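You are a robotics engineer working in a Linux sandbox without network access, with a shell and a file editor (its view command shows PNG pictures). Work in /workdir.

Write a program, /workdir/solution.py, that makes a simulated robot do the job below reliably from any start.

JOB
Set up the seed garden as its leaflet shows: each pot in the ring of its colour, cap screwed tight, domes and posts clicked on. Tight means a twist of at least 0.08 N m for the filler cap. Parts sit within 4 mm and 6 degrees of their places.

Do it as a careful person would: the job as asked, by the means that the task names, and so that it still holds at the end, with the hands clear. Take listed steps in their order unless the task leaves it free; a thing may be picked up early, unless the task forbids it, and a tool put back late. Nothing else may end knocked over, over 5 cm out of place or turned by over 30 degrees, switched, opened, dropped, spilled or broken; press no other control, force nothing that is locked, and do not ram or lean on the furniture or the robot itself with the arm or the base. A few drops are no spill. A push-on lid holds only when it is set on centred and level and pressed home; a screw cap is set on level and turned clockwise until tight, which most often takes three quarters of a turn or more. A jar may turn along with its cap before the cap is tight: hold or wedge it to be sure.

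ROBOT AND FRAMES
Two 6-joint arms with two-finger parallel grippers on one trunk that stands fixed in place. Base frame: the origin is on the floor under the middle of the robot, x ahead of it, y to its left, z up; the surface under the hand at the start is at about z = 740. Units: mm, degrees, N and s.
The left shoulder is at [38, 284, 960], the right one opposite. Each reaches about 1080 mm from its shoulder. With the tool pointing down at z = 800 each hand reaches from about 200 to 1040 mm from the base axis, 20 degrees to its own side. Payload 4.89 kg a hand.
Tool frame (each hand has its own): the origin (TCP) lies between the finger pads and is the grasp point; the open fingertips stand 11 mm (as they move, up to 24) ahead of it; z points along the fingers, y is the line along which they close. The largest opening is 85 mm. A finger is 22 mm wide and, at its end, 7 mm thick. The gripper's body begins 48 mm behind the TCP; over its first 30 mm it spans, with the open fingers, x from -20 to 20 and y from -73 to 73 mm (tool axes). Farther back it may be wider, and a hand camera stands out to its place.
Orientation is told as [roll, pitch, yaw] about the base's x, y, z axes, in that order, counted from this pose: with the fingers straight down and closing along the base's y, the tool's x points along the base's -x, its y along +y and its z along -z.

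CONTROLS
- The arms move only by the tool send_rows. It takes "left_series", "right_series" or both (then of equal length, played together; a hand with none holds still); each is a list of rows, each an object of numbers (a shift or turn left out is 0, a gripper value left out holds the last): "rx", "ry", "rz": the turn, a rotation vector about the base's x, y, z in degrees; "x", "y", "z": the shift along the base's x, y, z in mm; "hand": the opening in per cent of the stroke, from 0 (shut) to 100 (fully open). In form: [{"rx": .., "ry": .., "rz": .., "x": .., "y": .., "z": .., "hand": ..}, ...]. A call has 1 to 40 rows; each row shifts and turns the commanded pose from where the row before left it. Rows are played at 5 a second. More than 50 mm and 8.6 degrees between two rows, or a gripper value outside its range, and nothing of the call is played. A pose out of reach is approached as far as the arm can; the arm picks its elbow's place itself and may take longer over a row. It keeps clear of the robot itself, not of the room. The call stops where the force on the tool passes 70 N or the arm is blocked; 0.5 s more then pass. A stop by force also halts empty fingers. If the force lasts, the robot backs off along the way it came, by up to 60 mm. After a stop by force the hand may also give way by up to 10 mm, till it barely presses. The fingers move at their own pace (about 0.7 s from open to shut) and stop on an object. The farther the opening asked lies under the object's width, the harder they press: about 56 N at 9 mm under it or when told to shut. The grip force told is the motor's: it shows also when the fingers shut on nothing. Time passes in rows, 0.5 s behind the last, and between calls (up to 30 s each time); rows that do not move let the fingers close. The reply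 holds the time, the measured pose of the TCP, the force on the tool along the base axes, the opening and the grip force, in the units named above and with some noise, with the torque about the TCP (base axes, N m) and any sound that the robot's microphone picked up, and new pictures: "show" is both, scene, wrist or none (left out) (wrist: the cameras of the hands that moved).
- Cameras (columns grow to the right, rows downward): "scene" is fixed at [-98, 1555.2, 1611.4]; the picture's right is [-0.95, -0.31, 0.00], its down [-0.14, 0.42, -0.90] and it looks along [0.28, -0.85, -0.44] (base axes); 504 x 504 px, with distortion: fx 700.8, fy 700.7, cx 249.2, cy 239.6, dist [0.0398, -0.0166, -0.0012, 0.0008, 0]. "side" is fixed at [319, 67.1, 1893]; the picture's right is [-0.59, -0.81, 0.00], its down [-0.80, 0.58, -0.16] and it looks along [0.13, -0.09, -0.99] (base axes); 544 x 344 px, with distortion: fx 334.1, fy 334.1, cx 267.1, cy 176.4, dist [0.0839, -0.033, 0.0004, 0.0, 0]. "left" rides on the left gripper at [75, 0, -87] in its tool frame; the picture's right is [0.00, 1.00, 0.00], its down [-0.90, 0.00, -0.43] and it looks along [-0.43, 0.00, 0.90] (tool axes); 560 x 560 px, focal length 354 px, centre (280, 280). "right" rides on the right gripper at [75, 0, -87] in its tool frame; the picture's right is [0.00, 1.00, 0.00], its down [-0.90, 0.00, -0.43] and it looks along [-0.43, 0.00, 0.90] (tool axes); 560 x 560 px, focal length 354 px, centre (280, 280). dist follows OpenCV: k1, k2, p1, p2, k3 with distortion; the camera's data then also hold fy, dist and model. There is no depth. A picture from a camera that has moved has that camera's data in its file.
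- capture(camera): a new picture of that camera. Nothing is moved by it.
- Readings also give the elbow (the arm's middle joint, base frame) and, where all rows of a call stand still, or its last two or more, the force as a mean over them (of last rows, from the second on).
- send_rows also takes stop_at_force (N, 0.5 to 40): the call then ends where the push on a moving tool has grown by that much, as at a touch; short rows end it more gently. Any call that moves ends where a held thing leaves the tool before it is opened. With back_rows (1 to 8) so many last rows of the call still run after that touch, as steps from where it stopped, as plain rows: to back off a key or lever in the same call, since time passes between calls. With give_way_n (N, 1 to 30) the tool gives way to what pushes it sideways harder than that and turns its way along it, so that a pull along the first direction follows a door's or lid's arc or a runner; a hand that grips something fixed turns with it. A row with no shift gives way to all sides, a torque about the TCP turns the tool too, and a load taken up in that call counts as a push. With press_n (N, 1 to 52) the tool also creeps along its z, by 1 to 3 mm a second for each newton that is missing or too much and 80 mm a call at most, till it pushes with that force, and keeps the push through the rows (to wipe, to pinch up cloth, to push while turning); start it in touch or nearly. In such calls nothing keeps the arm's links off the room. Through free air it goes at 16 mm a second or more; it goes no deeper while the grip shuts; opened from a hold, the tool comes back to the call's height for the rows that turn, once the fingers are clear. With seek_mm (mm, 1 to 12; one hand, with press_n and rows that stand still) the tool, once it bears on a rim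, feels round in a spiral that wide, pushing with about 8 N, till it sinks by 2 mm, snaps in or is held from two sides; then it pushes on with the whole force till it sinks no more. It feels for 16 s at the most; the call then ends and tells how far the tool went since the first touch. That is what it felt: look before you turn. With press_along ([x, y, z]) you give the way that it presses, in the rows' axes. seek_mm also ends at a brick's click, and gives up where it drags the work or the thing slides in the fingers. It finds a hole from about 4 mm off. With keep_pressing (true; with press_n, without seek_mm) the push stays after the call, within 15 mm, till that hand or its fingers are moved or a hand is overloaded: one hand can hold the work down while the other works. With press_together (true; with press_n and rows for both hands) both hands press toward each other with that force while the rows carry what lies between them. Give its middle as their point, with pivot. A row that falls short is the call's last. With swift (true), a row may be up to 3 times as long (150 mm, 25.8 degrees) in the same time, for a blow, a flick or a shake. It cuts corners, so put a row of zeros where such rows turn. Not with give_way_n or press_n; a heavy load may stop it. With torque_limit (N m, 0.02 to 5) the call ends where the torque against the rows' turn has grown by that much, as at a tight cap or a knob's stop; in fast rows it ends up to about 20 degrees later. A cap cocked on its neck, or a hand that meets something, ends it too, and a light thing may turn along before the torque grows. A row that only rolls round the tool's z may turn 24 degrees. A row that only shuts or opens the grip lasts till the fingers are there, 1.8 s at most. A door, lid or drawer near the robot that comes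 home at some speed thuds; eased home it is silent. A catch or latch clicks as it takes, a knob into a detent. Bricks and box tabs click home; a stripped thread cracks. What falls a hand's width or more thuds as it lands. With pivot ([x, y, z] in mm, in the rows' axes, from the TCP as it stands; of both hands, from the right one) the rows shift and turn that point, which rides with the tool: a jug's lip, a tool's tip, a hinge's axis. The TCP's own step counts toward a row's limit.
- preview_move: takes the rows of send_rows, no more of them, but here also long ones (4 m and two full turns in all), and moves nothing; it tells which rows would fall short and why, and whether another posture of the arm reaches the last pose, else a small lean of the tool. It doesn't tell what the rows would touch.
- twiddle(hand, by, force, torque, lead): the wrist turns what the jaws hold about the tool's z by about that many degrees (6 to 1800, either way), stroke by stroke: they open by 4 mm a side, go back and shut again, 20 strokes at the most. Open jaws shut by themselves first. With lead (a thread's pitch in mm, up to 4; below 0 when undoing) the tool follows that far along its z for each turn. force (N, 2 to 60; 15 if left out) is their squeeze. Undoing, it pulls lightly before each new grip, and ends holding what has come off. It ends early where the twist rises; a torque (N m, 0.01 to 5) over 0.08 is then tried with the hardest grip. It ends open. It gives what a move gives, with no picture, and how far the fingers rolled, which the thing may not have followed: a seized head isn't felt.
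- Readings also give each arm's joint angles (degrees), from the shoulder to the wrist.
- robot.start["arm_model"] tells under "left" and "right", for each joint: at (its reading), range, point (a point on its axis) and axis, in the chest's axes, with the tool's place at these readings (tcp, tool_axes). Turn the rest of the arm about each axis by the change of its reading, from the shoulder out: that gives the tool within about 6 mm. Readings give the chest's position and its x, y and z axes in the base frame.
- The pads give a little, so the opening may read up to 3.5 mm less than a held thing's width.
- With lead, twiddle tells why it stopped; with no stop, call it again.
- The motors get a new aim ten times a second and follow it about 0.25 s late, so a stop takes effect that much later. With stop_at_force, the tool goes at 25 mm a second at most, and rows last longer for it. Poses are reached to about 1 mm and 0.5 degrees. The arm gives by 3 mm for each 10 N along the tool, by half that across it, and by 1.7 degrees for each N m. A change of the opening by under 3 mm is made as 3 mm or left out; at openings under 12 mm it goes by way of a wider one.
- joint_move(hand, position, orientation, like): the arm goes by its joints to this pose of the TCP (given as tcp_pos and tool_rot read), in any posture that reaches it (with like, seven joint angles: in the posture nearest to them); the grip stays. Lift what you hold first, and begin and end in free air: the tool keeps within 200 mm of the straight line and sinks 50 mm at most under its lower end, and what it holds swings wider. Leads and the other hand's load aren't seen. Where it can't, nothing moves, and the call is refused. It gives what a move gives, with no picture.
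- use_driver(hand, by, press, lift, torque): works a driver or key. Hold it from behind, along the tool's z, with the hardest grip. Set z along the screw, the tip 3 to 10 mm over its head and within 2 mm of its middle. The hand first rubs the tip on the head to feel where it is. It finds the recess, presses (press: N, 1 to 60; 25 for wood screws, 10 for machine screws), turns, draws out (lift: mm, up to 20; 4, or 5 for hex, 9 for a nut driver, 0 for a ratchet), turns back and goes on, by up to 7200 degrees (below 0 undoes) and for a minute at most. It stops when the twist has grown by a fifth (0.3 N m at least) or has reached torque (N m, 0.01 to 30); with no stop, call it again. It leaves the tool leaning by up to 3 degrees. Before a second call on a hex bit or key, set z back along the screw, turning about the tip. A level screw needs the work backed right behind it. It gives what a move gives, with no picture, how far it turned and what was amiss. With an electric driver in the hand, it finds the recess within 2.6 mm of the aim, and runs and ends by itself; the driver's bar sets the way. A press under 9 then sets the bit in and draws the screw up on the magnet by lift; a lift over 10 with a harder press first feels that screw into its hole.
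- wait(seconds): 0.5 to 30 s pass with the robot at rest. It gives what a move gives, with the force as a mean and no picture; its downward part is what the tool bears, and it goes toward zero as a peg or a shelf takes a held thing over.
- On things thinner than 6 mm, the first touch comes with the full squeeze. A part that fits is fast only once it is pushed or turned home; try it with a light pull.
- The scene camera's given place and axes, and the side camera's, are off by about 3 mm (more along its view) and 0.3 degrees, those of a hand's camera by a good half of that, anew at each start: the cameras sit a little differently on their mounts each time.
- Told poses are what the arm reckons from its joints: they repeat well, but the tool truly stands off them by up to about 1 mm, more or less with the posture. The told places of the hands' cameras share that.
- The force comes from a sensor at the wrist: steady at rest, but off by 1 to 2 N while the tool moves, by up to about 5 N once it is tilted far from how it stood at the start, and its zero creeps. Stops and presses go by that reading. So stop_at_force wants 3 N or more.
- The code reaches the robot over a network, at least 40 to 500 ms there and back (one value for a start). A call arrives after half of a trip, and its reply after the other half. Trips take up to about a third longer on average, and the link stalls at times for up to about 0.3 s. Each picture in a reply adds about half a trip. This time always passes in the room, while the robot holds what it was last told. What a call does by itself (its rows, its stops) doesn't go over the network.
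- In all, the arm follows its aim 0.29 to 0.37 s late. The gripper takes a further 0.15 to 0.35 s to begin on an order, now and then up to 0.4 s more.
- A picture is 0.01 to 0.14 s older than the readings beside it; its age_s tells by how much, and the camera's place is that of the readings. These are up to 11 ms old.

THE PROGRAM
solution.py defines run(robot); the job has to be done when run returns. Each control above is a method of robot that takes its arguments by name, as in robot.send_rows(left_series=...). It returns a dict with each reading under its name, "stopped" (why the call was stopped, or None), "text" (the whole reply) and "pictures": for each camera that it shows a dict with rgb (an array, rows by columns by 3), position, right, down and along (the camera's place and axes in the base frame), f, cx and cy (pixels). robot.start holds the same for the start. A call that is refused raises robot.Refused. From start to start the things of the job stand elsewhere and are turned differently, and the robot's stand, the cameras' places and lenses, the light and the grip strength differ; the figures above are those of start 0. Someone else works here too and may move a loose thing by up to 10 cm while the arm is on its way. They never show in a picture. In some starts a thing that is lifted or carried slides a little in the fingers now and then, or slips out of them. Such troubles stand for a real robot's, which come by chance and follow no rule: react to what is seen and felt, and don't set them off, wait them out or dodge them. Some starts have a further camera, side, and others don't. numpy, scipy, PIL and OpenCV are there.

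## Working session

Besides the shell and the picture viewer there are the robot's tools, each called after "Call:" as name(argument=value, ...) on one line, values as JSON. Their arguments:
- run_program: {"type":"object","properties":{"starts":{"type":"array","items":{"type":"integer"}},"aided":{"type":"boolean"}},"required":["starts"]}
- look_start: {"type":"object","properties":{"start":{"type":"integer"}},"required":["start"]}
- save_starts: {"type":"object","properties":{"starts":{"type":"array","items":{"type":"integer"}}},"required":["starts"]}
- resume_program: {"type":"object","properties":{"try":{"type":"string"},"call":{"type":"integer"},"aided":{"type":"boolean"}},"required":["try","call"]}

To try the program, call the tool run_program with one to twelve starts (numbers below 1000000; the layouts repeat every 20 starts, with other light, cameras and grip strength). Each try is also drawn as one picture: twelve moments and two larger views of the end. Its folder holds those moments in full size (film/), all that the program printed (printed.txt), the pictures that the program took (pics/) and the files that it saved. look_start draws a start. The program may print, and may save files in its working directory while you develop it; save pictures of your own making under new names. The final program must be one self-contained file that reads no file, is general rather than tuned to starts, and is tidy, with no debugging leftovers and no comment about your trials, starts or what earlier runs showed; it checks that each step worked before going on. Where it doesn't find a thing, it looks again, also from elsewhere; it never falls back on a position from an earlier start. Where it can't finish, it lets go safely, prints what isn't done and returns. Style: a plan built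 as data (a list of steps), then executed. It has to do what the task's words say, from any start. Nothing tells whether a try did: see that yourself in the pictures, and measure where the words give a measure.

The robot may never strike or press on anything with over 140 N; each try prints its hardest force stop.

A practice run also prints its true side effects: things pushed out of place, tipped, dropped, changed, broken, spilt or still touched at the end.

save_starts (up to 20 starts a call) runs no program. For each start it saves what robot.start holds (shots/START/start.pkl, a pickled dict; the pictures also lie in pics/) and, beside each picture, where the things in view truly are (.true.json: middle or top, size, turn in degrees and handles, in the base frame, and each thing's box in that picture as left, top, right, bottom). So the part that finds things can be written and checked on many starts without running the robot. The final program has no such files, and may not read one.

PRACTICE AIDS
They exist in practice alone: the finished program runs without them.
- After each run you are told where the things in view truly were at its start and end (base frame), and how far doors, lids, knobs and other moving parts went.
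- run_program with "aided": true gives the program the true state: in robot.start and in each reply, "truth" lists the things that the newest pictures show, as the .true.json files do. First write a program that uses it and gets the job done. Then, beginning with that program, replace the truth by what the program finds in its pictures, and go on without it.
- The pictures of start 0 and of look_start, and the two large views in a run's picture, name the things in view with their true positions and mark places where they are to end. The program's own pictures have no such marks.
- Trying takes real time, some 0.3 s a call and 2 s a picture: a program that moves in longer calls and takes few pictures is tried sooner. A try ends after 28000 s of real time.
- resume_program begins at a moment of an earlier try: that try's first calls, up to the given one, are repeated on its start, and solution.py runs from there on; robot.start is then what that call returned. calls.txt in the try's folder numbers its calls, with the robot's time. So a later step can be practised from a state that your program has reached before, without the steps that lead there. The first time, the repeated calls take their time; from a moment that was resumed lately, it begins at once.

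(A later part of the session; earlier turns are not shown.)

```bash
cd /workdir && cat src/p4_job.py src/p2_arm.py
```

```text
# ---------------------------------------------------------------------------- finishing a joint
# Each of these begins with the part resting in its seat, in the fingers or not,
# and tells whether it was heard or felt to be home.

CAP_TWIST = 0.115   # N m, safely over the 0.08 asked for
SWING = 82          # the wrist screws from this yaw to its opposite


def let_go(bench, arm, part):
    if arm.load:
        bench.release(arm)
    return False


def press_till_click(arm):
    """Pushes ever harder till a click is heard; no fit withstands the last of these forces."""
    for force in (15, 27, 39, 50):
        if not arm.clicked:
            arm.press(force)


def push_home(bench, arm, part):
    """Pushes the part home in the grip; should it slide there, the palm takes over."""
    if not arm.load:
        bench.take_hold(arm, part)
    press_till_click(arm)
    bench.release(arm)
    return arm.clicked


def tap_home(bench, arm, part):
    """Presses a thin part home from above with the shut fingers."""
    let_go(bench, arm, part)
    if not bench.fingertips_on(arm, part):
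        raise Mishap(f"the {part.name} cannot be felt")
    press_till_click(arm)
    proud = arm.tool[2, 3] - fingertips(0) - part.shape.height - part.seat[2, 3]
    arm.move(above(arm.tool, 20), pace=20, opening=part.width + 10)
    if not arm.clicked and proud > 2:
        bench.take_hold(arm, part)
        raise Mishap(f"the {part.name} sat askew")
    return arm.clicked


def screw_stroke(arm, axis, force):
    """Turns the load clockwise till the wrist is at its end, or till the twist rises and then in small steps.

    The hand bears down, so that deck and tank can neither turn along nor tip.  Tells whether it got tight."""
    def at_yaw(yaw):
        return shift(*axis) @ turn(z=yaw - yaw_of(arm.aim)) @ shift(*-axis) @ arm.aim

    untwisted, yaws = arm.twist(), np.arange(yaw_of(arm.aim), -SWING, -4)[1:41]
    if not (len(yaws) and arm.press(force, *map(at_yaw, yaws), torque_limit=0.085)):
        return False
    for _ in range(14):
        arm.press(12, arm.aim, at_yaw(yaw_of(arm.aim) - 1.5), keep_pressing=True)
        tight = arm.twist() - untwisted > CAP_TWIST
        if tight:
            break
    arm.press(3)   # ends the push, which would drive the opening fingers down on the deck
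    return tight


def screw_tight(bench, arm, part):
    """Screws the cap down stroke by stroke.

    The twist counts only with the fingertips clear of the deck and the deck flat on the tank."""
    if not arm.load:
        bench.take_hold(arm, part)
    deck, tight = bench.parts["deck"], False
    height = part.seat[2, 3] + part.kind.grips[0].point[2] + 2
    for stroke in range(8):
        if stroke:
            again = at_height(moved_to(pointing(SWING), carry(deck.pose, [*NECK, 0])), height)
            arm.move(at_height(again, arm.aim[2, 3]), within=1)
            arm.sink(again)
            bench.close_on(arm, part)
        tight = screw_stroke(arm, origin(arm.tool if stroke else part.pose), 10 if stroke else 5)
        tight &= stroke > 0 and arm.tool[2, 3] > height - 3.2
        bench.release(arm)
        part.fitted = True
        if tight or not bench.follow(deck, [arm.look()], 0.6):
            break
    if carry_out(bench, LAY_DECK) or not tight:
        raise Mishap(f"the {part.name} is not surely tight")
    return False


# ---------------------------------------------------------------------------- carrying out a step

def seat_of(bench, step):
    first, last = (bench.parts[step.onto[index]].pose for index in (0, -1))
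    if len(step.onto) == 2:
        way = origin(first) - origin(last)
        first = shift(*origin(last) + way / 2) @ turn(z=np.degrees(np.arctan2(way[1], way[0])))
    return first @ shift(*step.seat)


def placing(bench, arm, step):
    """The hand's pose at which its load is in the seat."""
    part = arm.load
    part.seat = seat_of(bench, step)
    tools = [part.seat @ turn(z=twin) @ inverse(arm.in_hand) for twin in part.kind.twins]
    tool = bench.roomiest(arm, tools, part.width + 10, part, yaw_of(arm.tool))
    if tool is None:
        raise Mishap(f"the place of the {part.name} is out of reach")
    return tool


def bring(bench, arm, step):
    """Measures seat and load, and holds the one just over the other."""
    (distance, more_yaw, aside), garden = arm.load.kind.peek, bench.garden
    yaw = yaw_of(placing(bench, arm, step)) + more_yaw
    for base in (bench.parts[name] for name in step.onto):
        target = carry(base.pose, [*step.seat[:2], base.shape.height])
        view = bench.look_at(arm, target, distance, yaw, aside=aside)
        garden_seen = bench.follow(garden, [view], 0.5)
        if not (base is not garden and bench.follow(base, [view], 0.4) or garden_seen):
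            bench.hunt(arm, garden)
            raise Mishap(f"the {base.name} is not where it was")
    bench.measure_load(arm, view)
    bench.travel(arm, above(placing(bench, arm, step), step.depth + 22))
    bench.measure_load(arm, arm.look())


def lower(bench, arm, step):
    """Lowers the load into its seat by feel.

    Where it sticks, the hand yields to it under a light push, and else tries again a little to the side."""
    seated = placing(bench, arm, step)
    bottom = seated[2, 3] + (step.drop or -8)

    def is_in(doubt=0.0):
        return arm.clicked or arm.tool[2, 3] - seated[2, 3] < step.proud - doubt

    for attempt in range(12):
        goal = shift(*carry(turn(z=137.5 * attempt), [0.9 * np.sqrt(attempt), 0, 0])) @ seated
        arm.move(above(goal, step.depth + 4), pace=20, within=0.8)
        gap = arm.feel(at_height(goal, bottom))
        if not is_in(doubt=1.2):
            arm.press(10, give_way_n=2)
            gap = arm.feel(above(arm.tool, 1), at_height(arm.tool, bottom))
        if is_in() and (step.drop or gap > 1):
            return
        fell_through = is_in()
        arm.move(at_height(arm.tool, seated[2, 3] + step.depth + 4), pace=10)
        if fell_through:
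            break
    raise Mishap(f"the {step.part} did not find its seat")


def sits(bench, arm, step, proud=4.0):
    """Measures the part from near by and from above; tells whether it sits in its seat, or so far proud of it."""
    part, near = bench.parts[step.part], arm.look()
    part.shape = part.kind.seated or part.kind.shape
    top = carry(seat_of(bench, step), [0, 0, part.shape.height])
    part.pose = moved_to(part.pose, origin(seat_of(bench, step)))
    far = bench.look_at(arm, top, 190 if part.shape.round else 330, yaw_of(arm.tool))
    if bench.parts["deck"].fitted:
        bench.follow(bench.garden, [far], 0.5)
    part.seat = seat = seat_of(bench, step)
    if len(part.kind.twins) == 2 and length(turn_between(seat, part.pose)) > 90:
        seat = seat @ turn(z=180)
    found = bench.measure(part, [far, near], seat, rise=3)
    miss, askew = origin(found.pose) - origin(seat), turn_between(seat, found.pose)
    part.pose, part.fitted, part.lost = found.pose, False, found.score < 0.8 * part.kind.sure
    if part.lost or length(miss[:2]) > 4 or not -6 < miss[2] < proud or length(askew[:2]) > 1.5 or abs(askew[2]) > 3:
        return False
    part.pose = at_height(bench.measure(part, [far], seat).pose, seat[2, 3])
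    return True


def carry_out(bench, step):
    """Does what is left to do of the step; tells whether the part had to be set in."""
    if "deck" in step.onto and not bench.parts["deck"].fitted:
        carry_out(bench, LAY_DECK)
    part, arm = bench.parts[step.part], bench.working
    at_seat = not arm.load and length((origin(part.pose) - origin(seat_of(bench, step)))[:2]) < 40
    astray = not (at_seat and sits(bench, arm, step, min(step.proud, 6)))
    if astray:
        if not arm.load:
            arm = bench.fetch(part)
        if part.awkward:
            (bench.put_aside if part.shape.round else bench.drag_home)(arm, part)
            raise Mishap(f"the {part.name} had to be brought into the open first")
        bring(bench, arm, step)
        lower(bench, arm, step)
    if step.finish(bench, arm, part):
        part.pose = part.seat
    elif not sits(bench, arm, step):
        if not part.lost:
            bench.take_hold(arm, part)
        raise Mishap(f"the {part.name} does not sit in its place")
    part.shape, part.fitted, part.lost = part.kind.seated or part.kind.shape, True, False
    return astray


def look_after(bench, step):
    """Makes sure that a part under the deck is still in its seat; else its stem is pinched upright from two sides."""
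    part, arm = bench.parts[step.part], bench.working
    if not sits(bench, arm, step):
        for yaw in (-45, 45):
            bench.travel(arm, moved_to(pointing(yaw), carry(part.seat, [0, 0, part.shape.height + 5])), opening=40)
            arm.set_opening(part.kind.grips[0].width - 2)
            arm.set_opening(40)
        arm.move(above(arm.aim, 50), pace=20)
        raise Mishap(f"the {part.name} had been jolted out of its seat")
    part.fitted = True


# ---------------------------------------------------------------------------- the plan

@dataclass(eq=False)
class Step:
    part: str
    onto: tuple         # the one or two parts that take it
    seat: tuple         # its origin in their frame
    depth: float        # how far it goes in
    finish: callable = let_go
    proud: float = 6    # how far over its seat it may come to rest before it is finished
    drop: float = 0     # the last of the way, where the fingers cannot follow
    action: callable = carry_out


POT_ORDER = list(enumerate(("orange", "yellow", "purple", "green"), 1))
SET_FLOAT = Step("float", ("tank",), (*SLEEVE, 22.3), 12)
LAY_DECK = Step("deck", ("tank",), (0, 0, 68.2), 34, proud=3)
PLAN = [
    SET_FLOAT,
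    LAY_DECK,
    Step("cap", ("deck",), (*NECK, 11.8), 10, screw_tight),
    replace(SET_FLOAT, action=look_after),
    *[Step(f"{colour} pot", ("deck",), (*RINGS[colour], -30.5), 41) for _, colour in POT_ORDER],
    *[Step(f"sponge {number}", (f"{colour} pot",), (0, 0, 3), 57, proud=18, drop=9) for number, colour in POT_ORDER],
    *[Step(f"dome {number}", (f"{colour} pot",), (0, 0, 53.5), 15, tap_home, proud=4.5)
      for number, colour in POT_ORDER],
    *[Step(f"post {number}", (f"lug {number}",), (0, 0, 29.5), 14, push_home) for number in (1, 2)],
    Step("lamp bar", ("post 1", "post 2"), (0, 0, 140), 16)]


def persist(bench, action, *arguments):
    """Takes the action up afresh after each mishap; tells whether it came off."""
    for _ in range(12):
        try:
            action(bench, *arguments)
            return True
        except (Mishap, bench.robot.Refused) as mishap:
            print(f"Taking it up again: {mishap}")
    return False


def run(robot):
    bench, steps = Bench(robot), list(PLAN)
    if persist(bench, Bench.survey):
        while steps and persist(bench, steps[0].action, steps[0]):
            steps.pop(0)
    persist(bench, Bench.clear_away)
    print("Not done: " + ", ".join(step.part for step in steps) if steps else "The seed garden is set up.")


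# ---------------------------------------------------------------------------- arms

DOWN = turn(y=180)
STILL = [{"x": 0.0}]
STROKE = 85.3
PADS = 12    # their middle lies so far ahead of the TCP
YAW_LIMIT = 136


class Mishap(Exception):
    """Something went otherwise than planned, so that the step has to be taken up afresh."""


def pointing(yaw, pitch=0.0):
    return turn(z=yaw) @ turn(y=pitch) @ DOWN


def yaw_of(tool):
    """The tool's turn about the vertical, apart from its lean."""
    *_, z, w = Rotation.from_matrix((tool @ DOWN)[:3, :3]).as_quat()
    return float((np.degrees(2 * np.arctan2(z, w)) + 180) % 360 - 180)


def swung(tool, angle, roll=0):
    """The pose rolled about the middle of the hand's pads, and swung round the line between them."""
    return tool @ shift(z=PADS) @ turn(x=roll) @ turn(y=angle) @ shift(z=-PADS)


def above(pose, height):
    return shift(z=height) @ pose


def at_height(pose, z):
    return above(pose, z - pose[2, 3])


def jaws(opening):
    return {} if opening is None else {"hand": float(np.clip(100 * opening / STROKE, 0, 100))}


class Arm:
    """One arm: its readings, the pose that it was last told, its camera and what it holds."""

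    def __init__(self, robot, side):
        self.robot, self.side = robot, side
        self.outward = 1 if side == "left" else -1
        self.rig, self.calibrated = Rig(np.eye(4)), False
        self.load, self.in_hand = None, None  # the part in the fingers and its pose in the tool frame
        self.clicked = False
        self.note(robot.start)
        self.aim = self.tool
        picture = robot.start["pictures"][side]
        axes = Rotation.from_matrix(np.array([picture["right"], picture["down"], picture["along"]]).T)
        self.rig.mount = inverse(self.tool) @ shift(*picture["position"]) @ turn(*axes.as_rotvec(degrees=True))

    @property
    def tool(self):
        return self.rig.tool(self.reading)

    def note(self, reply):
        side = self.side
        attitude = Rotation.from_euler("xyz", reply[f"{side}_tool_rot"], degrees=True).as_rotvec(degrees=True)
        self.reading = shift(*reply[f"{side}_tcp_pos"]) @ turn(*attitude) @ DOWN
        self.opening, self.grip_force = reply[f"{side}_grip_width"], reply[f"{side}_grasp_force"]
        self.clicked |= any(line.startswith("heard") and ("snap" in line or "click" in line)
                            for line in reply["text"].splitlines())
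        if self.load:
            self.load.pose = self.tool @ self.in_hand
        return reply

    def grips(self, part):
        return self.grip_force > 1.2 and abs(self.opening - part.width + 2) < 5

    def play(self, rows, **options):
        """Plays the rows; tells why they were stopped, or None."""
        for first in range(0, len(rows), 40):
            reply = self.note(self.robot.send_rows(**{f"{self.side}_series": rows[first:first + 40]}, **options))
            if reply["stopped"] or "press_n" in options:
                self.aim = self.tool
            if self.load and not self.grips(self.load):
                part, self.load = self.load, None
                part.lost = True
                raise Mishap(f"the {part.name} slipped out of the fingers")
            if reply["stopped"]:
                return reply["stopped"]
        return None

    def rows_to(self, goal, pace, arc=8):
        """Rows of at most pace mm and arc degrees straight to the goal, turning the way that the wrist allows."""
        swing = yaw_of(goal) - yaw_of(self.aim)
        if abs(swing) > 150:
            halfway = moved_to(turn(z=swing / 2) @ self.aim, (origin(self.aim) + origin(goal)) / 2)
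            return self.rows_to(halfway, pace, arc) + self.rows_to(goal, pace, arc)
        way, spin = origin(goal) - origin(self.aim), turn_between(self.aim, goal)
        steps = int(max(length(way) / pace, length(spin) / arc)) + 1
        self.aim = goal
        return steps * [dict(zip(("x", "y", "z", "rx", "ry", "rz"), (np.r_[way, spin] / steps).tolist()))]

    def reaches(self, *goals):
        aim = self.aim
        rows, self.aim = [row for goal in goals for row in self.rows_to(goal, 200, 45)], aim
        return "fall short" not in self.robot.preview_move(**{f"{self.side}_series": rows})["text"]

    def move(self, *goals, pace=45, opening=None, within=3.0):
        """Goes through free air by way of the goals; the jaws take the opening after the first of them."""
        for _ in range(3):
            legs = [self.rows_to(goal, min(pace, 30) if self.load else pace) + 2 * STILL for goal in goals]
            legs[0][-1] = STILL[0] | jaws(opening)
            stopped = self.play(sum(legs, []))
            if stopped and "left the tool" not in stopped:
                raise Mishap(f"the {self.side} arm was {stopped}")
            if stopped:
                continue
            way, spin = origin(self.tool) - origin(self.aim), turn_between(self.aim, self.tool)
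            miss = max(length(way), 1.5 * length(spin))
            share = 1 if miss > 1.3 else 0.4   # small misses are mostly the motors' steps
            self.aim = moved_to(turn(*share * spin) @ self.aim, origin(self.aim) + share * way)
            if miss < within:
                return
            goals = goals[-1:]
        if length(origin(self.tool) - origin(goals[-1])) > 3:
            raise Mishap(f"the {self.side} arm fell short of its goal")

    def feel(self, *goals, force=5, pace=2):
        """Goes slowly by way of the goals till it touches something; tells how much of the way is left."""
        self.play([row for goal in goals for row in self.rows_to(goal, pace) + STILL], stop_at_force=force)
        return length(origin(goals[-1]) - origin(self.tool))

    def sink(self, *goals, within=3):
        """Goes down among things, ready to stop at a touch."""
        if self.feel(*goals, force=6, pace=5) > within:
            self.move(above(self.tool, 15), pace=10)
            raise Mishap(f"the {self.side} hand met something on its way down")

    def press(self, force, *goals, **options):
        """Pushes down with that force, for a moment or on the way through the goals."""
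        rows = [row for goal in goals for row in self.rows_to(goal, 4)] or 7 * STILL
        return self.play(rows, press_n=force, press_along=[0, 0, -1], **options)

    def twist(self):
        """The torque about the vertical that the hand bears."""
        return np.mean([self.robot.wait(seconds=0.5)[f"{self.side}_wrist_torque"][2] for _ in range(3)])

    def set_opening(self, opening):
        if self.play([jaws(opening)] + 2 * STILL):
            self.play(4 * STILL)
            if abs(self.opening - opening) > 3:
                self.play([jaws(opening)] + 2 * STILL)

    def look(self):
        picture = self.robot.capture(camera=self.side)["pictures"][self.side]
        if self.rig.white is None:
            self.rig.white = white_of(picture["rgb"])
        return View(picture, self.rig, self.reading, self.opening)

    def viewpoint(self, target, distance, yaw, pitch, aside, lean):
        """The pose from which the camera has the target at that distance, in the clear part of its picture.

        The hand leans back toward its shoulder by lean."""
        axis = unit(np.cross(target - [40, 285 * self.outward, 0], [0, 0, 1]))
        attitude, ahead = turn(*lean * axis) @ pointing(yaw, pitch), [-0.18 * distance, aside, distance]
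        return moved_to(attitude, target - carry(attitude, origin(self.rig.mount) + ahead))
```

```bash
cd /workdir && cat src/hooks.py build.py
```

```text
# ============================================================ DEV HOOKS (not in the final program)
import pickle as _pk, time as _tm, base64 as _b64, traceback as _tb, re as _re
_LOG = open("log.txt", "w"); _S = {"n": 0, "views": [], "fits": [], "depth": 0, "t0": _tm.time(), "truth": {}, "step": -1}
def _log(*a): print(*a, file=_LOG, flush=True)
def _f(v, d=1): return "[" + " ".join(f"{x:.{d}f}" for x in v) + "]"
def lean(T): return float(np.degrees(np.arccos(np.clip(T[2, 2], -1, 1))))
def _p(T): return f"{_f(origin(T))} h{heading(T):.1f} l{lean(T):.1f}"
_KNOWN = _re.compile(r"^(time_s|left_|right_|chest|picture|left joints allow|right joints allow)")
class _Robot:
    def __init__(s, r): s.r = r; s.start = r.start; s.Refused = r.Refused
    def __getattr__(s, name):
        fn = getattr(s.r, name)
        def call(**k):
            try: r = fn(**k)
            except Exception as e: _log("   !!", name, repr(e)[:300]); raise
            _S["n"] += 1
            if r.get("truth"): _S["last_truth"] = r["truth"]
            if name == "capture": return r
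            if name == "preview_move":
                if "short" in r["text"]: _log("     preview", r["text"][:110])
                return r
            side = k.get("hand") or ("left" if "left_series" in k else "right" if "right_series" in k else _S.get("side", "left")); _S["side"] = side
            rows = k.get(side + "_series", []); opts = {a: b for a, b in k.items() if "series" not in a and a != "hand"}
            if side + "_tcp_pos" not in r: _log(f"  #{_S['n']} {name} {r['text'][:300]}"); return r
            extra = " | ".join(l for l in r["text"].split("\n") if l.strip() and not _KNOWN.match(l))
            extra = extra.replace("; the commanded pose now lies on the row's line, as far along as the tool got", "").replace("the force on the tool changed by as much as was asked", "TOUCH")
            hand = [round(x["hand"] * .853, 1) for x in rows if "hand" in x][:1]
            _log(f"  #{_S['n']} t{r['time_s']:.0f} {side[0]} {name if name != 'send_rows' else len(rows)} {opts or ''}{hand or ''} -> {_f(r[side+'_tcp_pos'])} {_f(r[side+'_tool_rot'])} "
                 f"F{_f(r.get(side+'_mean force', r[side+'_force']))} T{_f(r[side+'_wrist_torque'],3)} w{r[side+'_grip_width']} g{r[side+'_grasp_force']} {extra}")
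            return r
        return call
_SH = {**{k: v for k, v in list(globals().items()) if isinstance(v, Shape)}, **{f"{k}[{c}]": s for k, v in list(globals().items()) if isinstance(v, dict) for c, s in v.items() if isinstance(s, Shape)}}
_SH.update({"L:" + k: v.toppled for k, v in list(_SH.items()) if v.round and all(isinstance(c, Cone) for c in v.solids)})
def _sn(shape):
    if shape.edges and isinstance(shape.edges[0], Contour): return next(k for k, v in _SH.items() if k.startswith("L:") and v.name == shape.name)
    return next(k for k, v in _SH.items() if v.edges is shape.edges)
_look0 = Arm.look
def _look(self):
    v = _look0(self); v.n = _S["n"]; v.side = self.side
    _S["views"].append(dict(n=v.n, side=self.side, tool=v.reading, w=v.opening, rig=dict(vars(v.rig)), f=v.focal, mid=v.middle,
        parts=[(_sn(p.shape), p.pose.copy(), getattr(p, "name", "")) for p in _S["bench"].others()], load=self.load and self.load.name, truth=_S.get("last_truth"), step=_S["step"]))
    _log(f"  #{v.n} look {self.side}")
    return v
Arm.look = _look
_fit0, _search0, _me0, _ml0 = fit, search, Bench.measure, Bench.measure_load
def _rec(tag, t, pose, views, frame=None, more=""):
    ns = [v.n for v in views]; d = origin(t.pose) - origin(pose)
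    if frame is not None: d = d @ frame[:3, :3]
    _log(f"     {tag} {ns} {t.score:.2f} {_p(t.pose)} d{_f(d)} {more}"); _S["fits"].append((ns, _sn(t.shape), t.pose, t.score, dict(vars(views[0].rig))))
def _deep(fn, *a, **k):
    _S["depth"] += 1
    try: return fn(*a, **k)
    finally: _S["depth"] -= 1
def fit(shape, pose, views, slack, others=(), *a, **k):
    t = _fit0(shape, pose, views, slack, others, *a, **k)
    if not _S["depth"]: _rec("fit " + shape.name, t, pose, views)
    return t
_fr0 = fit_rig
def fit_rig(shape, pose, views, others):
    m0 = views[0].rig.mount; t = _fr0(shape, pose, views, others); m = inverse(m0) @ views[0].rig.mount
    _rec("rig", t, pose, views, more="mount " + _f(origin(m),2) + _f(turn_between(np.eye(4), m),2) + " skew " + _f(turn_between(np.eye(4), views[0].rig.skew),2) + _tr(_S["bench"].parts["deck"], pose=t.pose))
    return t
def _me(self, part, views, pose, *a, **k):
    import sys
    t = _deep(_me0, self, part, views, pose, *a, **k); who = sys._getframe(1).f_code.co_name
    if who != "check_neighbours" or t.score < part.kind.sure: _rec(f"{who} {part.name}", t, pose, views, more=_tr(part, pose=t.pose))
    return t
def _tr(part, frame=None, pose=None):
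    """truth minus estimate"""
    T = _S.get("last_truth"); pose = part.pose if pose is None else pose
    if not T: return ""
    key = {"float": "float", "deck": "deck", "tank": "tank", "cap": "cap", "lamp": "bar"}.get(part.name.split()[0], part.name if "pot" in part.name else part.name.split()[0]).replace(" pot", " net pot")
    C = [t for t in T if key in t["name"]]
    if not C: return ""
    h = {"deck": 29, "float": 80, "sponge": 66}.get(key, part.shape.height); c = carry(pose, [0, 0, h / 2]); t = min(C, key=lambda t: length(np.array(t["centre"]) - c)); d = np.array(t["centre"]) - c
    return f" TRUE{_f(d, 0)} tilt{t['tilt']}"
def _ml(self, arm, view):
    part, before = arm.load, arm.load.pose
    try: _deep(_ml0, self, arm, view)
    finally:
        t = Thing(part.shape, part.pose, rate(part.shape, part.pose, [view])); G = arm.in_hand @ DOWN
        _rec("load " + part.name, t, before, [view], arm.tool, f"in hand {_f(origin(G))} {_f(turn_between(np.eye(4), G))}" + _tr(part, arm.tool))
Bench.measure, Bench.measure_load = _me, _ml
def search(shape, view, centre, *a, **k):
    t0 = _tm.time(); f = _deep(_search0, shape, view, centre, *a, **k)
    if f and f[0].score > 0.45 or _S["step"] >= 0: _log(f"     search {shape.name} #{view.n} z{centre[2]:.0f} {_tm.time()-t0:.1f}s " + "; ".join(f"{t.score:.2f} {_f(origin(t.pose),0)}" for t in f[:5 if _S["step"] < 0 else 2]))
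    for t in f[:4]:
        if t.score > 0.4: _S["fits"].append(([view.n], _sn(shape), t.pose, t.score, dict(vars(view.rig))))
    return f
_lo0 = locate
def locate(shape, views, centre, half, heights, others):
    t0 = _tm.time(); F = _deep(_lo0, shape, views, centre, half, heights, others); G = []; ns = [v.n for v in views]
    for f in F:
        if all(length(origin(f.pose) - origin(g.pose)) > 10 for g in G): G.append(f)
    P = next(p for p in _S["bench"].parts.values() if p.kind.shape is shape)
    _log(f"     locate {shape.name} {ns} {_tm.time()-t0:.0f}s " + "; ".join(f"{t.score:.2f} {_f(carry(t.pose, [0, 0, shape.height / 2]), 0)} l{lean(t.pose):.0f} az{np.degrees(np.arctan2(t.pose[1, 2], t.pose[0, 2])):.0f}" + _tr(P, pose=t.pose) * (t is G[0]) for t in G[:3]))
    for t in G[:1]: _S["fits"].append((ns, _sn(t.shape), t.pose, t.score, dict(vars(views[0].rig))))
    return F
_ch0 = Bench.choose_hold
def _ch(self, arm, part):
    h, o = _ch0(self, arm, part); T = part.pose @ h
    if tilt_of(h @ DOWN) > 3 or tilt_of(part.pose) > 3: _log(f"     hold lean {tilt_of(h @ DOWN):.0f} {part.missed[-1:]} hand tilt {tilt_of(T @ DOWN):.0f} yaw {yaw_of(T):.0f} room {self.room(T, o, part):.0f}")
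    return h, o
Bench.choose_hold = _ch
_M0 = Mishap.__init__
def _mi(self, *a): _M0(self, *a); _log("  MISHAP", *a)
Mishap.__init__ = _mi
def _dump(b):
    return dict(parts=[{**vars(p), "shape": _sn(p.shape), "kind": None} for p in b.parts.values()], racks=[r.pose for r in b.racks], level=b.level, working=b.working and b.working.side,
        arms={s: dict(aim=a.aim, rig=dict(vars(a.rig)), calibrated=a.calibrated) for s, a in b.arms.items()}, n=_S["n"])
_co0, _B0, _sv0, _run0 = carry_out, Bench.__init__, Bench.survey, run
def _Bi(self, robot):
    if _RESUME:
        robot.start = dict(robot.start); robot.start["pictures"] = {s: {"position": [0, 0, 0], "right": [1, 0, 0], "down": [0, 1, 0], "along": [0, 0, 1]} for s in ("left", "right")}
    _B0(self, robot); _S["bench"] = self
Bench.__init__ = _Bi
def _sv(self, *a):
    if not _RESUME or _S.get("resumed"): return _sv0(self, *a)
    st = _pk.loads(_b64.b64decode(_RESUME)); _S["n"] = st["n"]; _S["first"] = _FIRST if _FIRST is not None else st["step"]; _S["resumed"] = True
    for d in st["parts"]:
        p = Part(d["name"], KIT.get(d["name"]) or Kind(LUG, 0.4), d["pose"]); vars(p).update({**d, "kind": p.kind, "shape": _SH[d["shape"]]}); self.parts[p.name] = p
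    self.racks = [Thing(RACK, p) for p in st["racks"]]
    self.level = st["level"]; self.working = self.arms.get(st["working"])
    for s, d in st["arms"].items():
        a = self.arms[s]; a.aim, a.calibrated, a.rig = d["aim"], d["calibrated"], Rig(**d["rig"])
        if _AT: a.aim = a.tool; _S["n"] = _AT
Bench.survey = _sv
class _Stop(BaseException): pass
for _s in PLAN: _s.inner = _s.action
def carry_out(bench, step):
    i = next(i for i, s in enumerate(PLAN) if s is step); _co0 = step.inner
    if i < _S["step"]: _log("== again", step.part); return _co0(bench, step)
    if i < _S.get("first", 0): return
    if i != _S["step"]:
        bench.robot.wait(seconds=0.5) if _SNAP else None
        _S["step"] = i; _pk.dump(dict(_dump(bench), step=i), open(f"state{i}.pkl", "wb"))
    if i > _LAST: raise _Stop
    _log(f"== step {i} {step.part} -> {step.onto[0]}  (call {_S['n']}, real {_tm.time()-_S['t0']:.0f}s)")
    return _co0(bench, step)
for _s in PLAN: _s.action = carry_out
def run(robot):
    try: _run0(_Robot(robot))
    except _Stop: pass
    except Exception: _log(_tb.format_exc()); print(_tb.format_exc()[-150:])
    finally:
        _log(f"== end real {_tm.time()-_S['t0']:.0f}s"); _pk.dump({k: _S[k] for k in ("views", "fits")}, open("views.pkl", "wb"))
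"""build.py final | dev [last=N] [resume=runs/X:step]"""
import sys,base64,pickle,glob
src=''.join(open(f).read() for f in sorted(glob.glob('/workdir/src/p[0-9]_*.py')))
o=dict(a.split('=') for a in sys.argv[2:])
if sys.argv[1]!='final':
    res=''
    if 'resume' in o:
        d,i=o['resume'].split(':'); b=open(f'{d}/state{i}.pkl','rb').read(); res=base64.b64encode(b).decode(); print('resume at call',pickle.loads(b)['n'])
    src+=f"\n_RESUME={res!r}\n_LAST={o.get('last',99)}\n_SNAP={o.get('snap',1)}\n_FIRST={o.get('first')}\n_AT={o.get('at',0)}\n"+open('/workdir/src/hooks.py').read()
    if 'extra' in o: src+=open(o['extra']).read()
open('/workdir/solution.py','w').write(src); compile(src,'s','exec')
```

```bash
cd /workdir && sed -n 1,420p src/p1_vision.py
```

```text
"""Sets up the seed garden as its leaflet shows.

Each part is found with a hand's camera by fitting its drawn shape to the edges in the
picture.  It is measured again in the fingers just over its place, set in by feel, and
checked in a new picture before the next step of PLAN begins.
Lengths are in mm, angles in degrees; a pose is a 4 x 4 matrix.
"""
from dataclasses import dataclass, field, replace
from functools import cache, cached_property
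from itertools import count, product

import cv2
import numpy as np
from scipy.spatial import KDTree
from scipy.spatial.transform import Rotation


# ---------------------------------------------------------------------------- poses

def shift(x=0.0, y=0.0, z=0.0):
    pose = np.eye(4)
    pose[:3, 3] = x, y, z
    return pose


def turn(x=0.0, y=0.0, z=0.0):
    """The turn by a rotation vector."""
    pose = np.eye(4)
    pose[:3, :3] = Rotation.from_rotvec([x, y, z], degrees=True).as_matrix()
    return pose


def inverse(pose):
    return np.linalg.inv(pose)


def carry(pose, points):
    return np.asarray(points, float) @ pose[:3, :3].T + pose[:3, 3]


def origin(pose):
    return pose[:3, 3].copy()


def moved_to(pose, point):
    return shift(*(point - origin(pose))) @ pose


def heading(pose):
    return float(np.degrees(np.arctan2(pose[1, 0], pose[0, 0])))


def tilt_of(pose):
    return float(np.degrees(np.arccos(np.clip(pose[2, 2], -1, 1))))


def turn_between(first, second):
    """The rotation vector, in base axes, that takes the first pose's axes to the second's."""
    return Rotation.from_matrix(second[:3, :3] @ first[:3, :3].T).as_rotvec(degrees=True)


def length(vector):
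    return float(np.linalg.norm(vector))


def unit(vectors):
    return vectors / np.maximum(np.linalg.norm(vectors, axis=-1, keepdims=True), 1e-9)


def spread(first, last):
    return np.linspace(first, last, int(abs(last - first) / 8) + 2)


# ---------------------------------------------------------------------------- shapes
# An edge yields sample points with their tangents and the way out of the surface that it
# bounds.  Its cue tells that surface from its surroundings: a colour, "light", "dark" or "any".

@dataclass
class Rim:
    """A level circle; half is +1 for the arc that faces the eye, -1 for the far one."""
    z: float
    radius: float
    cue: str
    half: int = 0
    centre: tuple = (0, 0)

    def sample(self, eye):
        angle = np.linspace(0, 2 * np.pi, int(np.clip(2.2 * self.radius, 12, 40)), endpoint=False)
        out = np.c_[np.cos(angle), np.sin(angle), 0 * angle]
        points = np.array([*self.centre, self.z]) + self.radius * out
        facing = np.sum(unit(eye - points) * out, axis=1)
        keep = facing * self.half >= (0.08 if self.half > 0 else 0)
        return points[keep], np.cross([0, 0, 1], out)[keep], out[keep]


@dataclass
class Flank:
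    """The two outlines of a cone from radius r0 at z0 to radius r1 at z1."""
    z0: float
    r0: float
    z1: float
    r1: float
    cue: str
    centre: tuple = (0, 0)

    def sample(self, eye):
        to_eye = eye[:2] - self.centre
        slope = (self.r1 - self.r0) / (self.z1 - self.z0)
        cosine = (self.r0 + slope * (eye[2] - self.z0)) / max(length(to_eye), 1e-6)
        if abs(cosine) > 0.9:
            return np.zeros((3, 0, 3))
        z = np.linspace(self.z0, self.z1, int(np.clip((self.z1 - self.z0) / 3, 3, 24)))
        angle = np.arctan2(to_eye[1], to_eye[0]) + np.repeat([1, -1], len(z)) * np.arccos(cosine)
        out = np.c_[np.cos(angle), np.sin(angle), 0 * angle]
        z = np.tile(z, 2)[:, None]
        points = np.array([*self.centre, 0]) + (self.r0 + slope * (z - self.z0)) * out + z * [0, 0, 1]
        return points, slope * out + [0, 0, 1], out


@dataclass
class Frame:
    """The straight sides of a level rectangle, without its round corners."""
    z: float
    half_x: float
    half_y: float
    corner: float
    cue: str
    centre: tuple = (0, 0)
    sides: int = 4    # with 2, only its ends along x

    def sample(self, eye):
        points, outs = [], []
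        for out in np.array([[1, 0, 0], [-1, 0, 0], [0, 1, 0], [0, -1, 0]])[:self.sides]:
            reach, span = (self.half_x, self.half_y) if out[0] else (self.half_y, self.half_x)
            along = np.linspace(-1, 1, int(np.clip(span / 4, 5, 26)))[:, None] * (span - self.corner)
            points.append(np.array([*self.centre, self.z]) + reach * out + along * np.cross([0, 0, 1], out))
            outs.append(np.tile(out, (len(along), 1)))
        outs = np.concatenate(outs).astype(float)
        return np.concatenate(points), np.cross([0, 0, 1], outs), outs


@dataclass
class Cone:
    z0: float
    r0: float
    z1: float
    r1: float
    centre: tuple = (0, 0)
    cue: str = None

    def gap(self, points):
        """How far the points lie outside; below zero inside."""
        z = points[..., 2]
        radius = np.interp(z, [self.z0, self.z1], [self.r0, self.r1])
        aside = np.linalg.norm(points[..., :2] - self.centre, axis=-1) - radius
        return np.maximum(aside, np.maximum(self.z0 - z, z - self.z1))

    def points(self):
        z, angle = np.meshgrid(spread(self.z0, self.z1), np.radians(np.arange(0, 360, 15)))
        radius = np.interp(z, [self.z0, self.z1], [self.r0, self.r1])
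        return np.stack([radius * np.cos(angle), radius * np.sin(angle), z], -1).reshape(-1, 3) + [*self.centre, 0]


@dataclass(eq=False)
class Contour:
    """One cone's share in the silhouette of a stack of them, from whichever side it is seen."""
    cone: Cone
    stack: list
    cue: str

    def sample(self, eye):
        x, y, z = eye - [0, 0, (self.cone.z0 + self.cone.z1) / 2]
        axes = turn(z=np.degrees(np.arctan2(y, x)))[:3, :3].T
        return [part @ axes for part in self.seen_from(3 * round(np.degrees(np.arctan2(np.hypot(x, y), z)) / 3))]

    @cache
    def seen_from(self, angle):
        cone = self.cone
        eye = carry(turn(y=angle), [0, 0, 400]) + [0, 0, (cone.z0 + cone.z1) / 2]
        parts = [Flank(cone.z0, cone.r0, cone.z1, cone.r1, self.cue).sample(eye)]
        for z, radius, face in ((cone.z0, cone.r0, -1), (cone.z1, cone.r1, 1)):
            points, tangents, outs = Rim(z, radius, self.cue).sample(eye)
            parts.append((points, tangents, 0.3 * outs + [0, 0, face]))
        points, tangents, outs = map(np.concatenate, zip(*parts))
        rays = (points + 0.4 * outs)[:, None] + np.arange(-60, 61, 2)[:, None] * unit(eye - points)[:, None]
        grazing = np.min([other.gap(rays) for other in self.stack], axis=(0, 2)) > 0
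        return points[grazing], tangents[grazing], outs[grazing]


@dataclass
class Box:
    x: tuple
    y: tuple
    z: tuple

    def gap(self, points):
        return np.max([abs(points[..., axis] - (first + last) / 2) - abs(last - first) / 2
                       for axis, (first, last) in enumerate((self.x, self.y, self.z))], axis=0)

    def points(self):
        return np.stack(np.meshgrid(spread(*self.x), spread(*self.y), spread(*self.z)), -1).reshape(-1, 3)


@dataclass
class Shape:
    """Edges to look for and solids that hide or hinder, with the origin under the middle."""
    name: str
    height: float
    radius: float
    edges: list
    solids: list
    round: bool = True
    flat: float = 1.0    # the share of its width along y that a grip leaves it
    tint: str = None     # the colour by which it is told from others of its shape
    mouth: tuple = ()    # the edges of its open end, where its outline doesn't tell that from the other

    @cached_property
    def points(self):
        return np.concatenate([solid.points() for solid in self.solids])

    @cached_property
    def crown(self):
        """Points just inside its upper end, where its colour shows from any side."""
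        return self.points[self.points[:, 2] > 0.7 * self.height] * [0.85, 0.85, 1]

    @cached_property
    def resting_tilt(self):
        """The tilt at which it lies on its side."""
        heights = {tilt: carry(turn(y=tilt), self.points)[:, 2] for tilt in range(70, 111)}
        return min(heights, key=lambda tilt: heights[tilt].mean() - heights[tilt].min())

    @cached_property
    def toppled(self):
        """The shape as it is looked for when it lies or leans."""
        return replace(self, edges=[Contour(cone, self.solids, cue)
                                    for cone in self.solids for cue in (cone.cue or self.tint or "light", "any")])

    def outline(self, eye):
        parts = [edge.sample(eye) for edge in self.edges]
        cues = np.repeat([edge.cue for edge in self.edges], [len(part[0]) for part in parts])
        return (*(np.concatenate([part[i] for part in parts]) * [1, self.flat, 1] for i in range(3)), cues)


RING_COLOURS = ("green", "purple", "yellow", "orange")
RINGS = dict(zip(RING_COLOURS, [(-99, -20), (-33, -20), (33, -20), (99, -20)]))
SLEEVE, NECK, HANDLE = (-66, 34), (66, 34), (0, 31)
PEGS = [(157, -20), (-157, -20)]

TANK = Shape("tank", 75, 175, [
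    Frame(74.5, 139.6, 59.7, 16, "light"), Frame(74.5, 136.6, 56.7, 14, "dark"),
    Frame(74.5, 139.6, 59.7, 16, "sage"), Frame(2, 140, 60, 16, "sage"),
    Rim(33.3, 17.3, "light", 0, SLEEVE), Rim(33.3, 13.9, "dark", 0, SLEEVE),
    *[Frame(29, 14.5, 14.7, 4, "light", (np.sign(x) * 156.5, y)) for x, y in PEGS],
    *[Frame(29, 14.5, 14.7, 4, "sage", (np.sign(x) * 156.5, y)) for x, y in PEGS]],
    [*[Box((-140, 140), (side * 57, side * 60), (0, 75)) for side in (1, -1)],
     *[Box((side * 137, side * 140), (-60, 60), (0, 75)) for side in (1, -1)],
     Cone(0, 17.3, 22, 17.3, SLEEVE)], round=False)

LUG = Shape("lug", 43, 21, [
    Frame(29.3, 14.7, 14.7, 4, "sage"), Frame(29.3, 14.7, 14.7, 4, "light"),
    *2 * [Rim(42.3, 3.7, "any"), Rim(29.5, 4, "any", 1)]],
    [Box((-14.7, 14.7), (-14.7, 14.7), (0, 29)), Cone(29, 3.7, 42, 3.7)])

RACK = Shape("rack", 22, 42, [], [Box((-19, 19), (-38, 38), (0, 22))])
LEAFLET = carry(shift(y=162) @ turn(x=-20), Box((-300, 300), (0, 0), (0, 220)).points())   # in the tank's frame

DECK = Shape("deck", 10.5, 155, [
    *[Rim(10.5, 25.4, colour, 0, ring) for colour, ring in RINGS.items()],
    Frame(10.4, 143.1, 63.1, 18, "light"), Rim(10.5, 7.4, "dark", 0, SLEEVE), Rim(21.5, 10.2, "dark", 0, NECK)],
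    [Box((-143, 143), (-63, 63), (7.5, 10.5)), Box((-136, 136), (-56, 56), (0, 7.5)),
     Box((-28, 28), (25, 37), (10.5, 31)), Cone(10.5, 14, 21.5, 14, NECK)], round=False)

BAR = Shape("lamp bar", 14, 172, [
    Frame(14, 120.1, 10, 2, "sage"), Frame(13.9, 171.1, 20, 10, "light"),
    *8 * [Frame(14, 120.1, 10, 2, "dark", sides=2)], *[Rim(14, 4.8, "dark", 0, (x, 0)) for x, _ in PEGS]],
    [Box((-171, 171), (-20, 20), (0, 14))], round=False)

FLOAT = Shape("float", 79, 13, [
    Rim(77.3, 5, "red", -1), Flank(69, 5, 76, 5, "red"), Rim(68, 5, "red", 1), Flank(24, 5, 65, 5, "any"),
    Rim(18.5, 13.1, "light"), Flank(3, 13.1, 16, 13.1, "any"), Rim(1, 13.1, "any", 1)],
    [Cone(0, 13, 18.5, 13), Cone(18.5, 5, 68, 5), Cone(68, 5, 79, 5, cue="red")])

CAP = Shape("cap", 15.5, 17, [
    Rim(14.8, 16.9, "sage", -1), Rim(14.8, 16.9, "light", 1), Rim(0, 16.8, "any", 1)],
    [Cone(0, 17, 15, 17, cue="sage")])

SEATED_POT = Shape("pot", 59.3, 21, [
    *2 * [Rim(58.7, 13.9, "dark")], Rim(59.3, 17.2, "light", 1), Rim(53.3, 20.7, "light", 1)],
    [Cone(0, 12.2, 41, 16), Cone(41, 20.8, 53.3, 20.8), Cone(53.3, 17.2, 59.3, 17.2)])
POTS = {colour: replace(SEATED_POT, name=colour + " pot", tint=colour, edges=[
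    Rim(58.3, 13.3, "dark"), Rim(59.3, 17.2, "light", 1), Rim(53.3, 20.7, "light", 1), Rim(59.3, 17.2, colour, -1),
    Rim(53.3, 20.8, colour, -1), Flank(42, 20.8, 52, 20.8, colour)]) for colour in RING_COLOURS}
BARE_POTS = {colour: replace(pot, edges=[*pot.edges, Flank(3, 12.5, 40, 15.9, colour), Rim(0.3, 12.1, colour, 1)])
             for colour, pot in POTS.items()}

SPONGE = Shape("sponge", 65.5, 12.5, [
    Rim(65.2, 12.4, "any", -1), Rim(65.2, 12.4, "light", 1), *2 * [Rim(65.4, 2.8, "dark")],
    Flank(26, 10, 63, 12.3, "any")],
    [Cone(0, 8.4, 65.2, 12.4)], tint="brown")
HELD_SPONGE = replace(SPONGE, edges=[
    Rim(65.2, 12.4, "dark", -1), Flank(3, 8.6, 52, 11.6, "any"), Rim(0.5, 8.1, "any", 1)])

DOME = Shape("dome", 31, 20.6, [
    Rim(26, 20, "any", -1), Flank(2, 20.6, 24, 20.5, "any"), Rim(0.5, 20.7, "any", 1)],
    [Cone(0, 20.5, 26, 20.3, cue="any"), Cone(26, 20, 30, 8, cue="any")], tint="blue", mouth=(Rim(0, 17.5, "dark"),))

POST = Shape("post", 156, 7.5, [
    Rim(154.4, 3.9, "dark", -1), Flank(142, 3.9, 153, 3.9, "dark"), Rim(140, 3.9, "dark", 1),
    Rim(140, 7.2, "light"), Flank(12, 7.45, 137, 7.45, "any"), Rim(0, 7.45, "any", 1)],
    [Cone(0, 7.5, 140, 7.5), Cone(140, 3.9, 155, 3.9, cue="dark")])


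def fingertips(opening):
    """How far the fingertips stand ahead of the TCP."""
    return 24.0 - 13.0 * (max(opening - 10, 0) / 75) ** 2


def gripper(opening):
    """The hand's solids in the tool frame."""
    tip, half = fingertips(opening), opening / 2
    solids = [Box((-20, 20), (-40, 40), (-80, -48)), Cone(-300, 52, -70, 40), Cone(-300, 28, -64, 24, (72, 0))]
    for side in (1, -1):
        solids += [Box((-11, 11), (side * half, side * (half + 7)), (tip - 38, tip)),
                   Box((-8, 8), (side * half, side * (half + 13)), (tip - 38, tip - 6)),
                   Box((-18, 18), (side * (half + 1), side * (half + 20)), (-60, tip - 38)),
                   Box((-14, 14), (side * half, side * (half / 2 + 52)), (-80, tip - 38))]
    return solids


@dataclass(eq=False)
class Thing:
    shape: Shape
    pose: np.ndarray
    score: float = 0.0

    def gap(self, points):
        local = carry(inverse(self.pose), points) / [1, self.shape.flat, 1]
        return np.min([solid.gap(local) for solid in self.shape.solids], axis=0)

    @property
    def points(self):
        return carry(self.pose, self.shape.points)


# ---------------------------------------------------------------------------- pictures
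# Colour: hue, its tolerance, its drift in glare, least and most saturation, least and most value.
COLOURS = {
    "sage": (143, 24, 0, 0.08, 0.42, 0.12, 2), "red": (1, 9, 0, 0.42, 2, 0.2, 2),
    "green": (119, 16, 2, 0.22, 2, 0.05, 2), "purple": (266, 18, 0, 0.22, 2, 0.05, 2),
    "yellow": (48, 12, 19, 0.36, 2, 0.12, 2), "orange": (19, 11, 2, 0.45, 2, 0.12, 2),
    "brown": (23, 8, 0, 0.25, 0.75, 0.05, 0.85), "blue": (203, 18, 0, 0.07, 0.5, 0.15, 2)}


def white_of(rgb):
    """The camera's colour cast: roughly from the black hand at the picture's foot, then from what is light and grey."""
    foot, pixels = rgb[-36:].reshape(-1, 3), rgb[::4, ::4].reshape(-1, 3)
    hand = foot[foot.sum(axis=1) <= np.median(foot.sum(axis=1))].mean(axis=0)
    light = pixels[(pixels.max(axis=1) > 90) & (pixels.max(axis=1) < 245)]
    cast, casts = (hand / hand.mean()) ** 0.7, light / light.mean(axis=1, keepdims=True)
    for tolerance in (0.06, 0.04, 0.03):
        cast = np.median(np.vstack([cast, casts[np.linalg.norm(casts - cast, axis=1) < tolerance]]), axis=0)
    return cast


def read(image, pixels):
    """The image's values at the pixels, interpolated."""
    form = pixels.shape[:-1] + image.shape[2:]
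    if not pixels.size:
        return np.zeros(form)
    grid = np.clip(np.nan_to_num(pixels), -1, 9999).astype(np.float32).reshape(len(pixels), -1, 2)
    return cv2.remap(image, grid, None, cv2.INTER_LINEAR, borderMode=cv2.BORDER_REPLICATE).reshape(form)


@dataclass(eq=False)
class Rig:
    """What is learnt about one arm and its camera."""
    mount: np.ndarray                                             # the camera in the tool frame
    skew: np.ndarray = field(default_factory=lambda: np.eye(4))   # the hand's lean that its readings don't tell
    lift: float = 0.0                                             # makes its heights agree with the other arm's
    white: np.ndarray = None                                      # the camera's colour cast

    def tool(self, reading):
        return moved_to(self.skew @ reading, origin(reading) + [0, 0, self.lift])


class View:
    """A picture of a hand's camera, with the hand's pose and opening at that time."""

    def __init__(self, picture, rig, reading, opening):
        self.rig, self.reading, self.opening = rig, reading, opening
        self.focal, self.middle = picture["f"], np.array([picture["cx"], picture["cy"]]) - 0.5
        balanced = np.minimum(picture["rgb"] * (rig.white.max() / rig.white / 255), 1)
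        self.rgb = cv2.GaussianBlur(balanced.astype(np.float32), (0, 0), 0.7)
        self.maps = {}

    @property
    def pose(self):
        return self.rig.tool(self.reading) @ self.rig.mount

    def project(self, points):
        local = carry(inverse(self.pose), points)
        return self.focal * local[..., :2] / np.maximum(local[..., 2:], 1.0) + self.middle

    def project_edges(self, points, tangents, outs):
        """The pixels of edge points, and the edges' outward normals in the picture."""
        pixels = self.project(points)
        normals = unit(self.project(points + 0.05 * tangents) - pixels)[..., ::-1] * [1, -1]
        outward = np.sum(normals * (self.project(points + 0.05 * outs) - pixels), axis=-1, keepdims=True)
        return pixels, np.where(outward < 0, -normals, normals)

    @cached_property
    def free(self):
        """One where the picture shows the room, zero on its border and round the gripper."""
        mask = np.zeros(self.rgb.shape[:2], np.uint8)
        mask[2:-2, 2:-2] = 1
        for box in gripper(self.opening):
            if isinstance(box, Box):
                corners = [(x, y, z) for x in box.x for y in box.y for z in box.z]
                hull = cv2.convexHull(self.project(carry(self.rig.tool(self.reading), corners)).astype(np.int32))
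                cv2.fillConvexPoly(mask, hull, 0)
```

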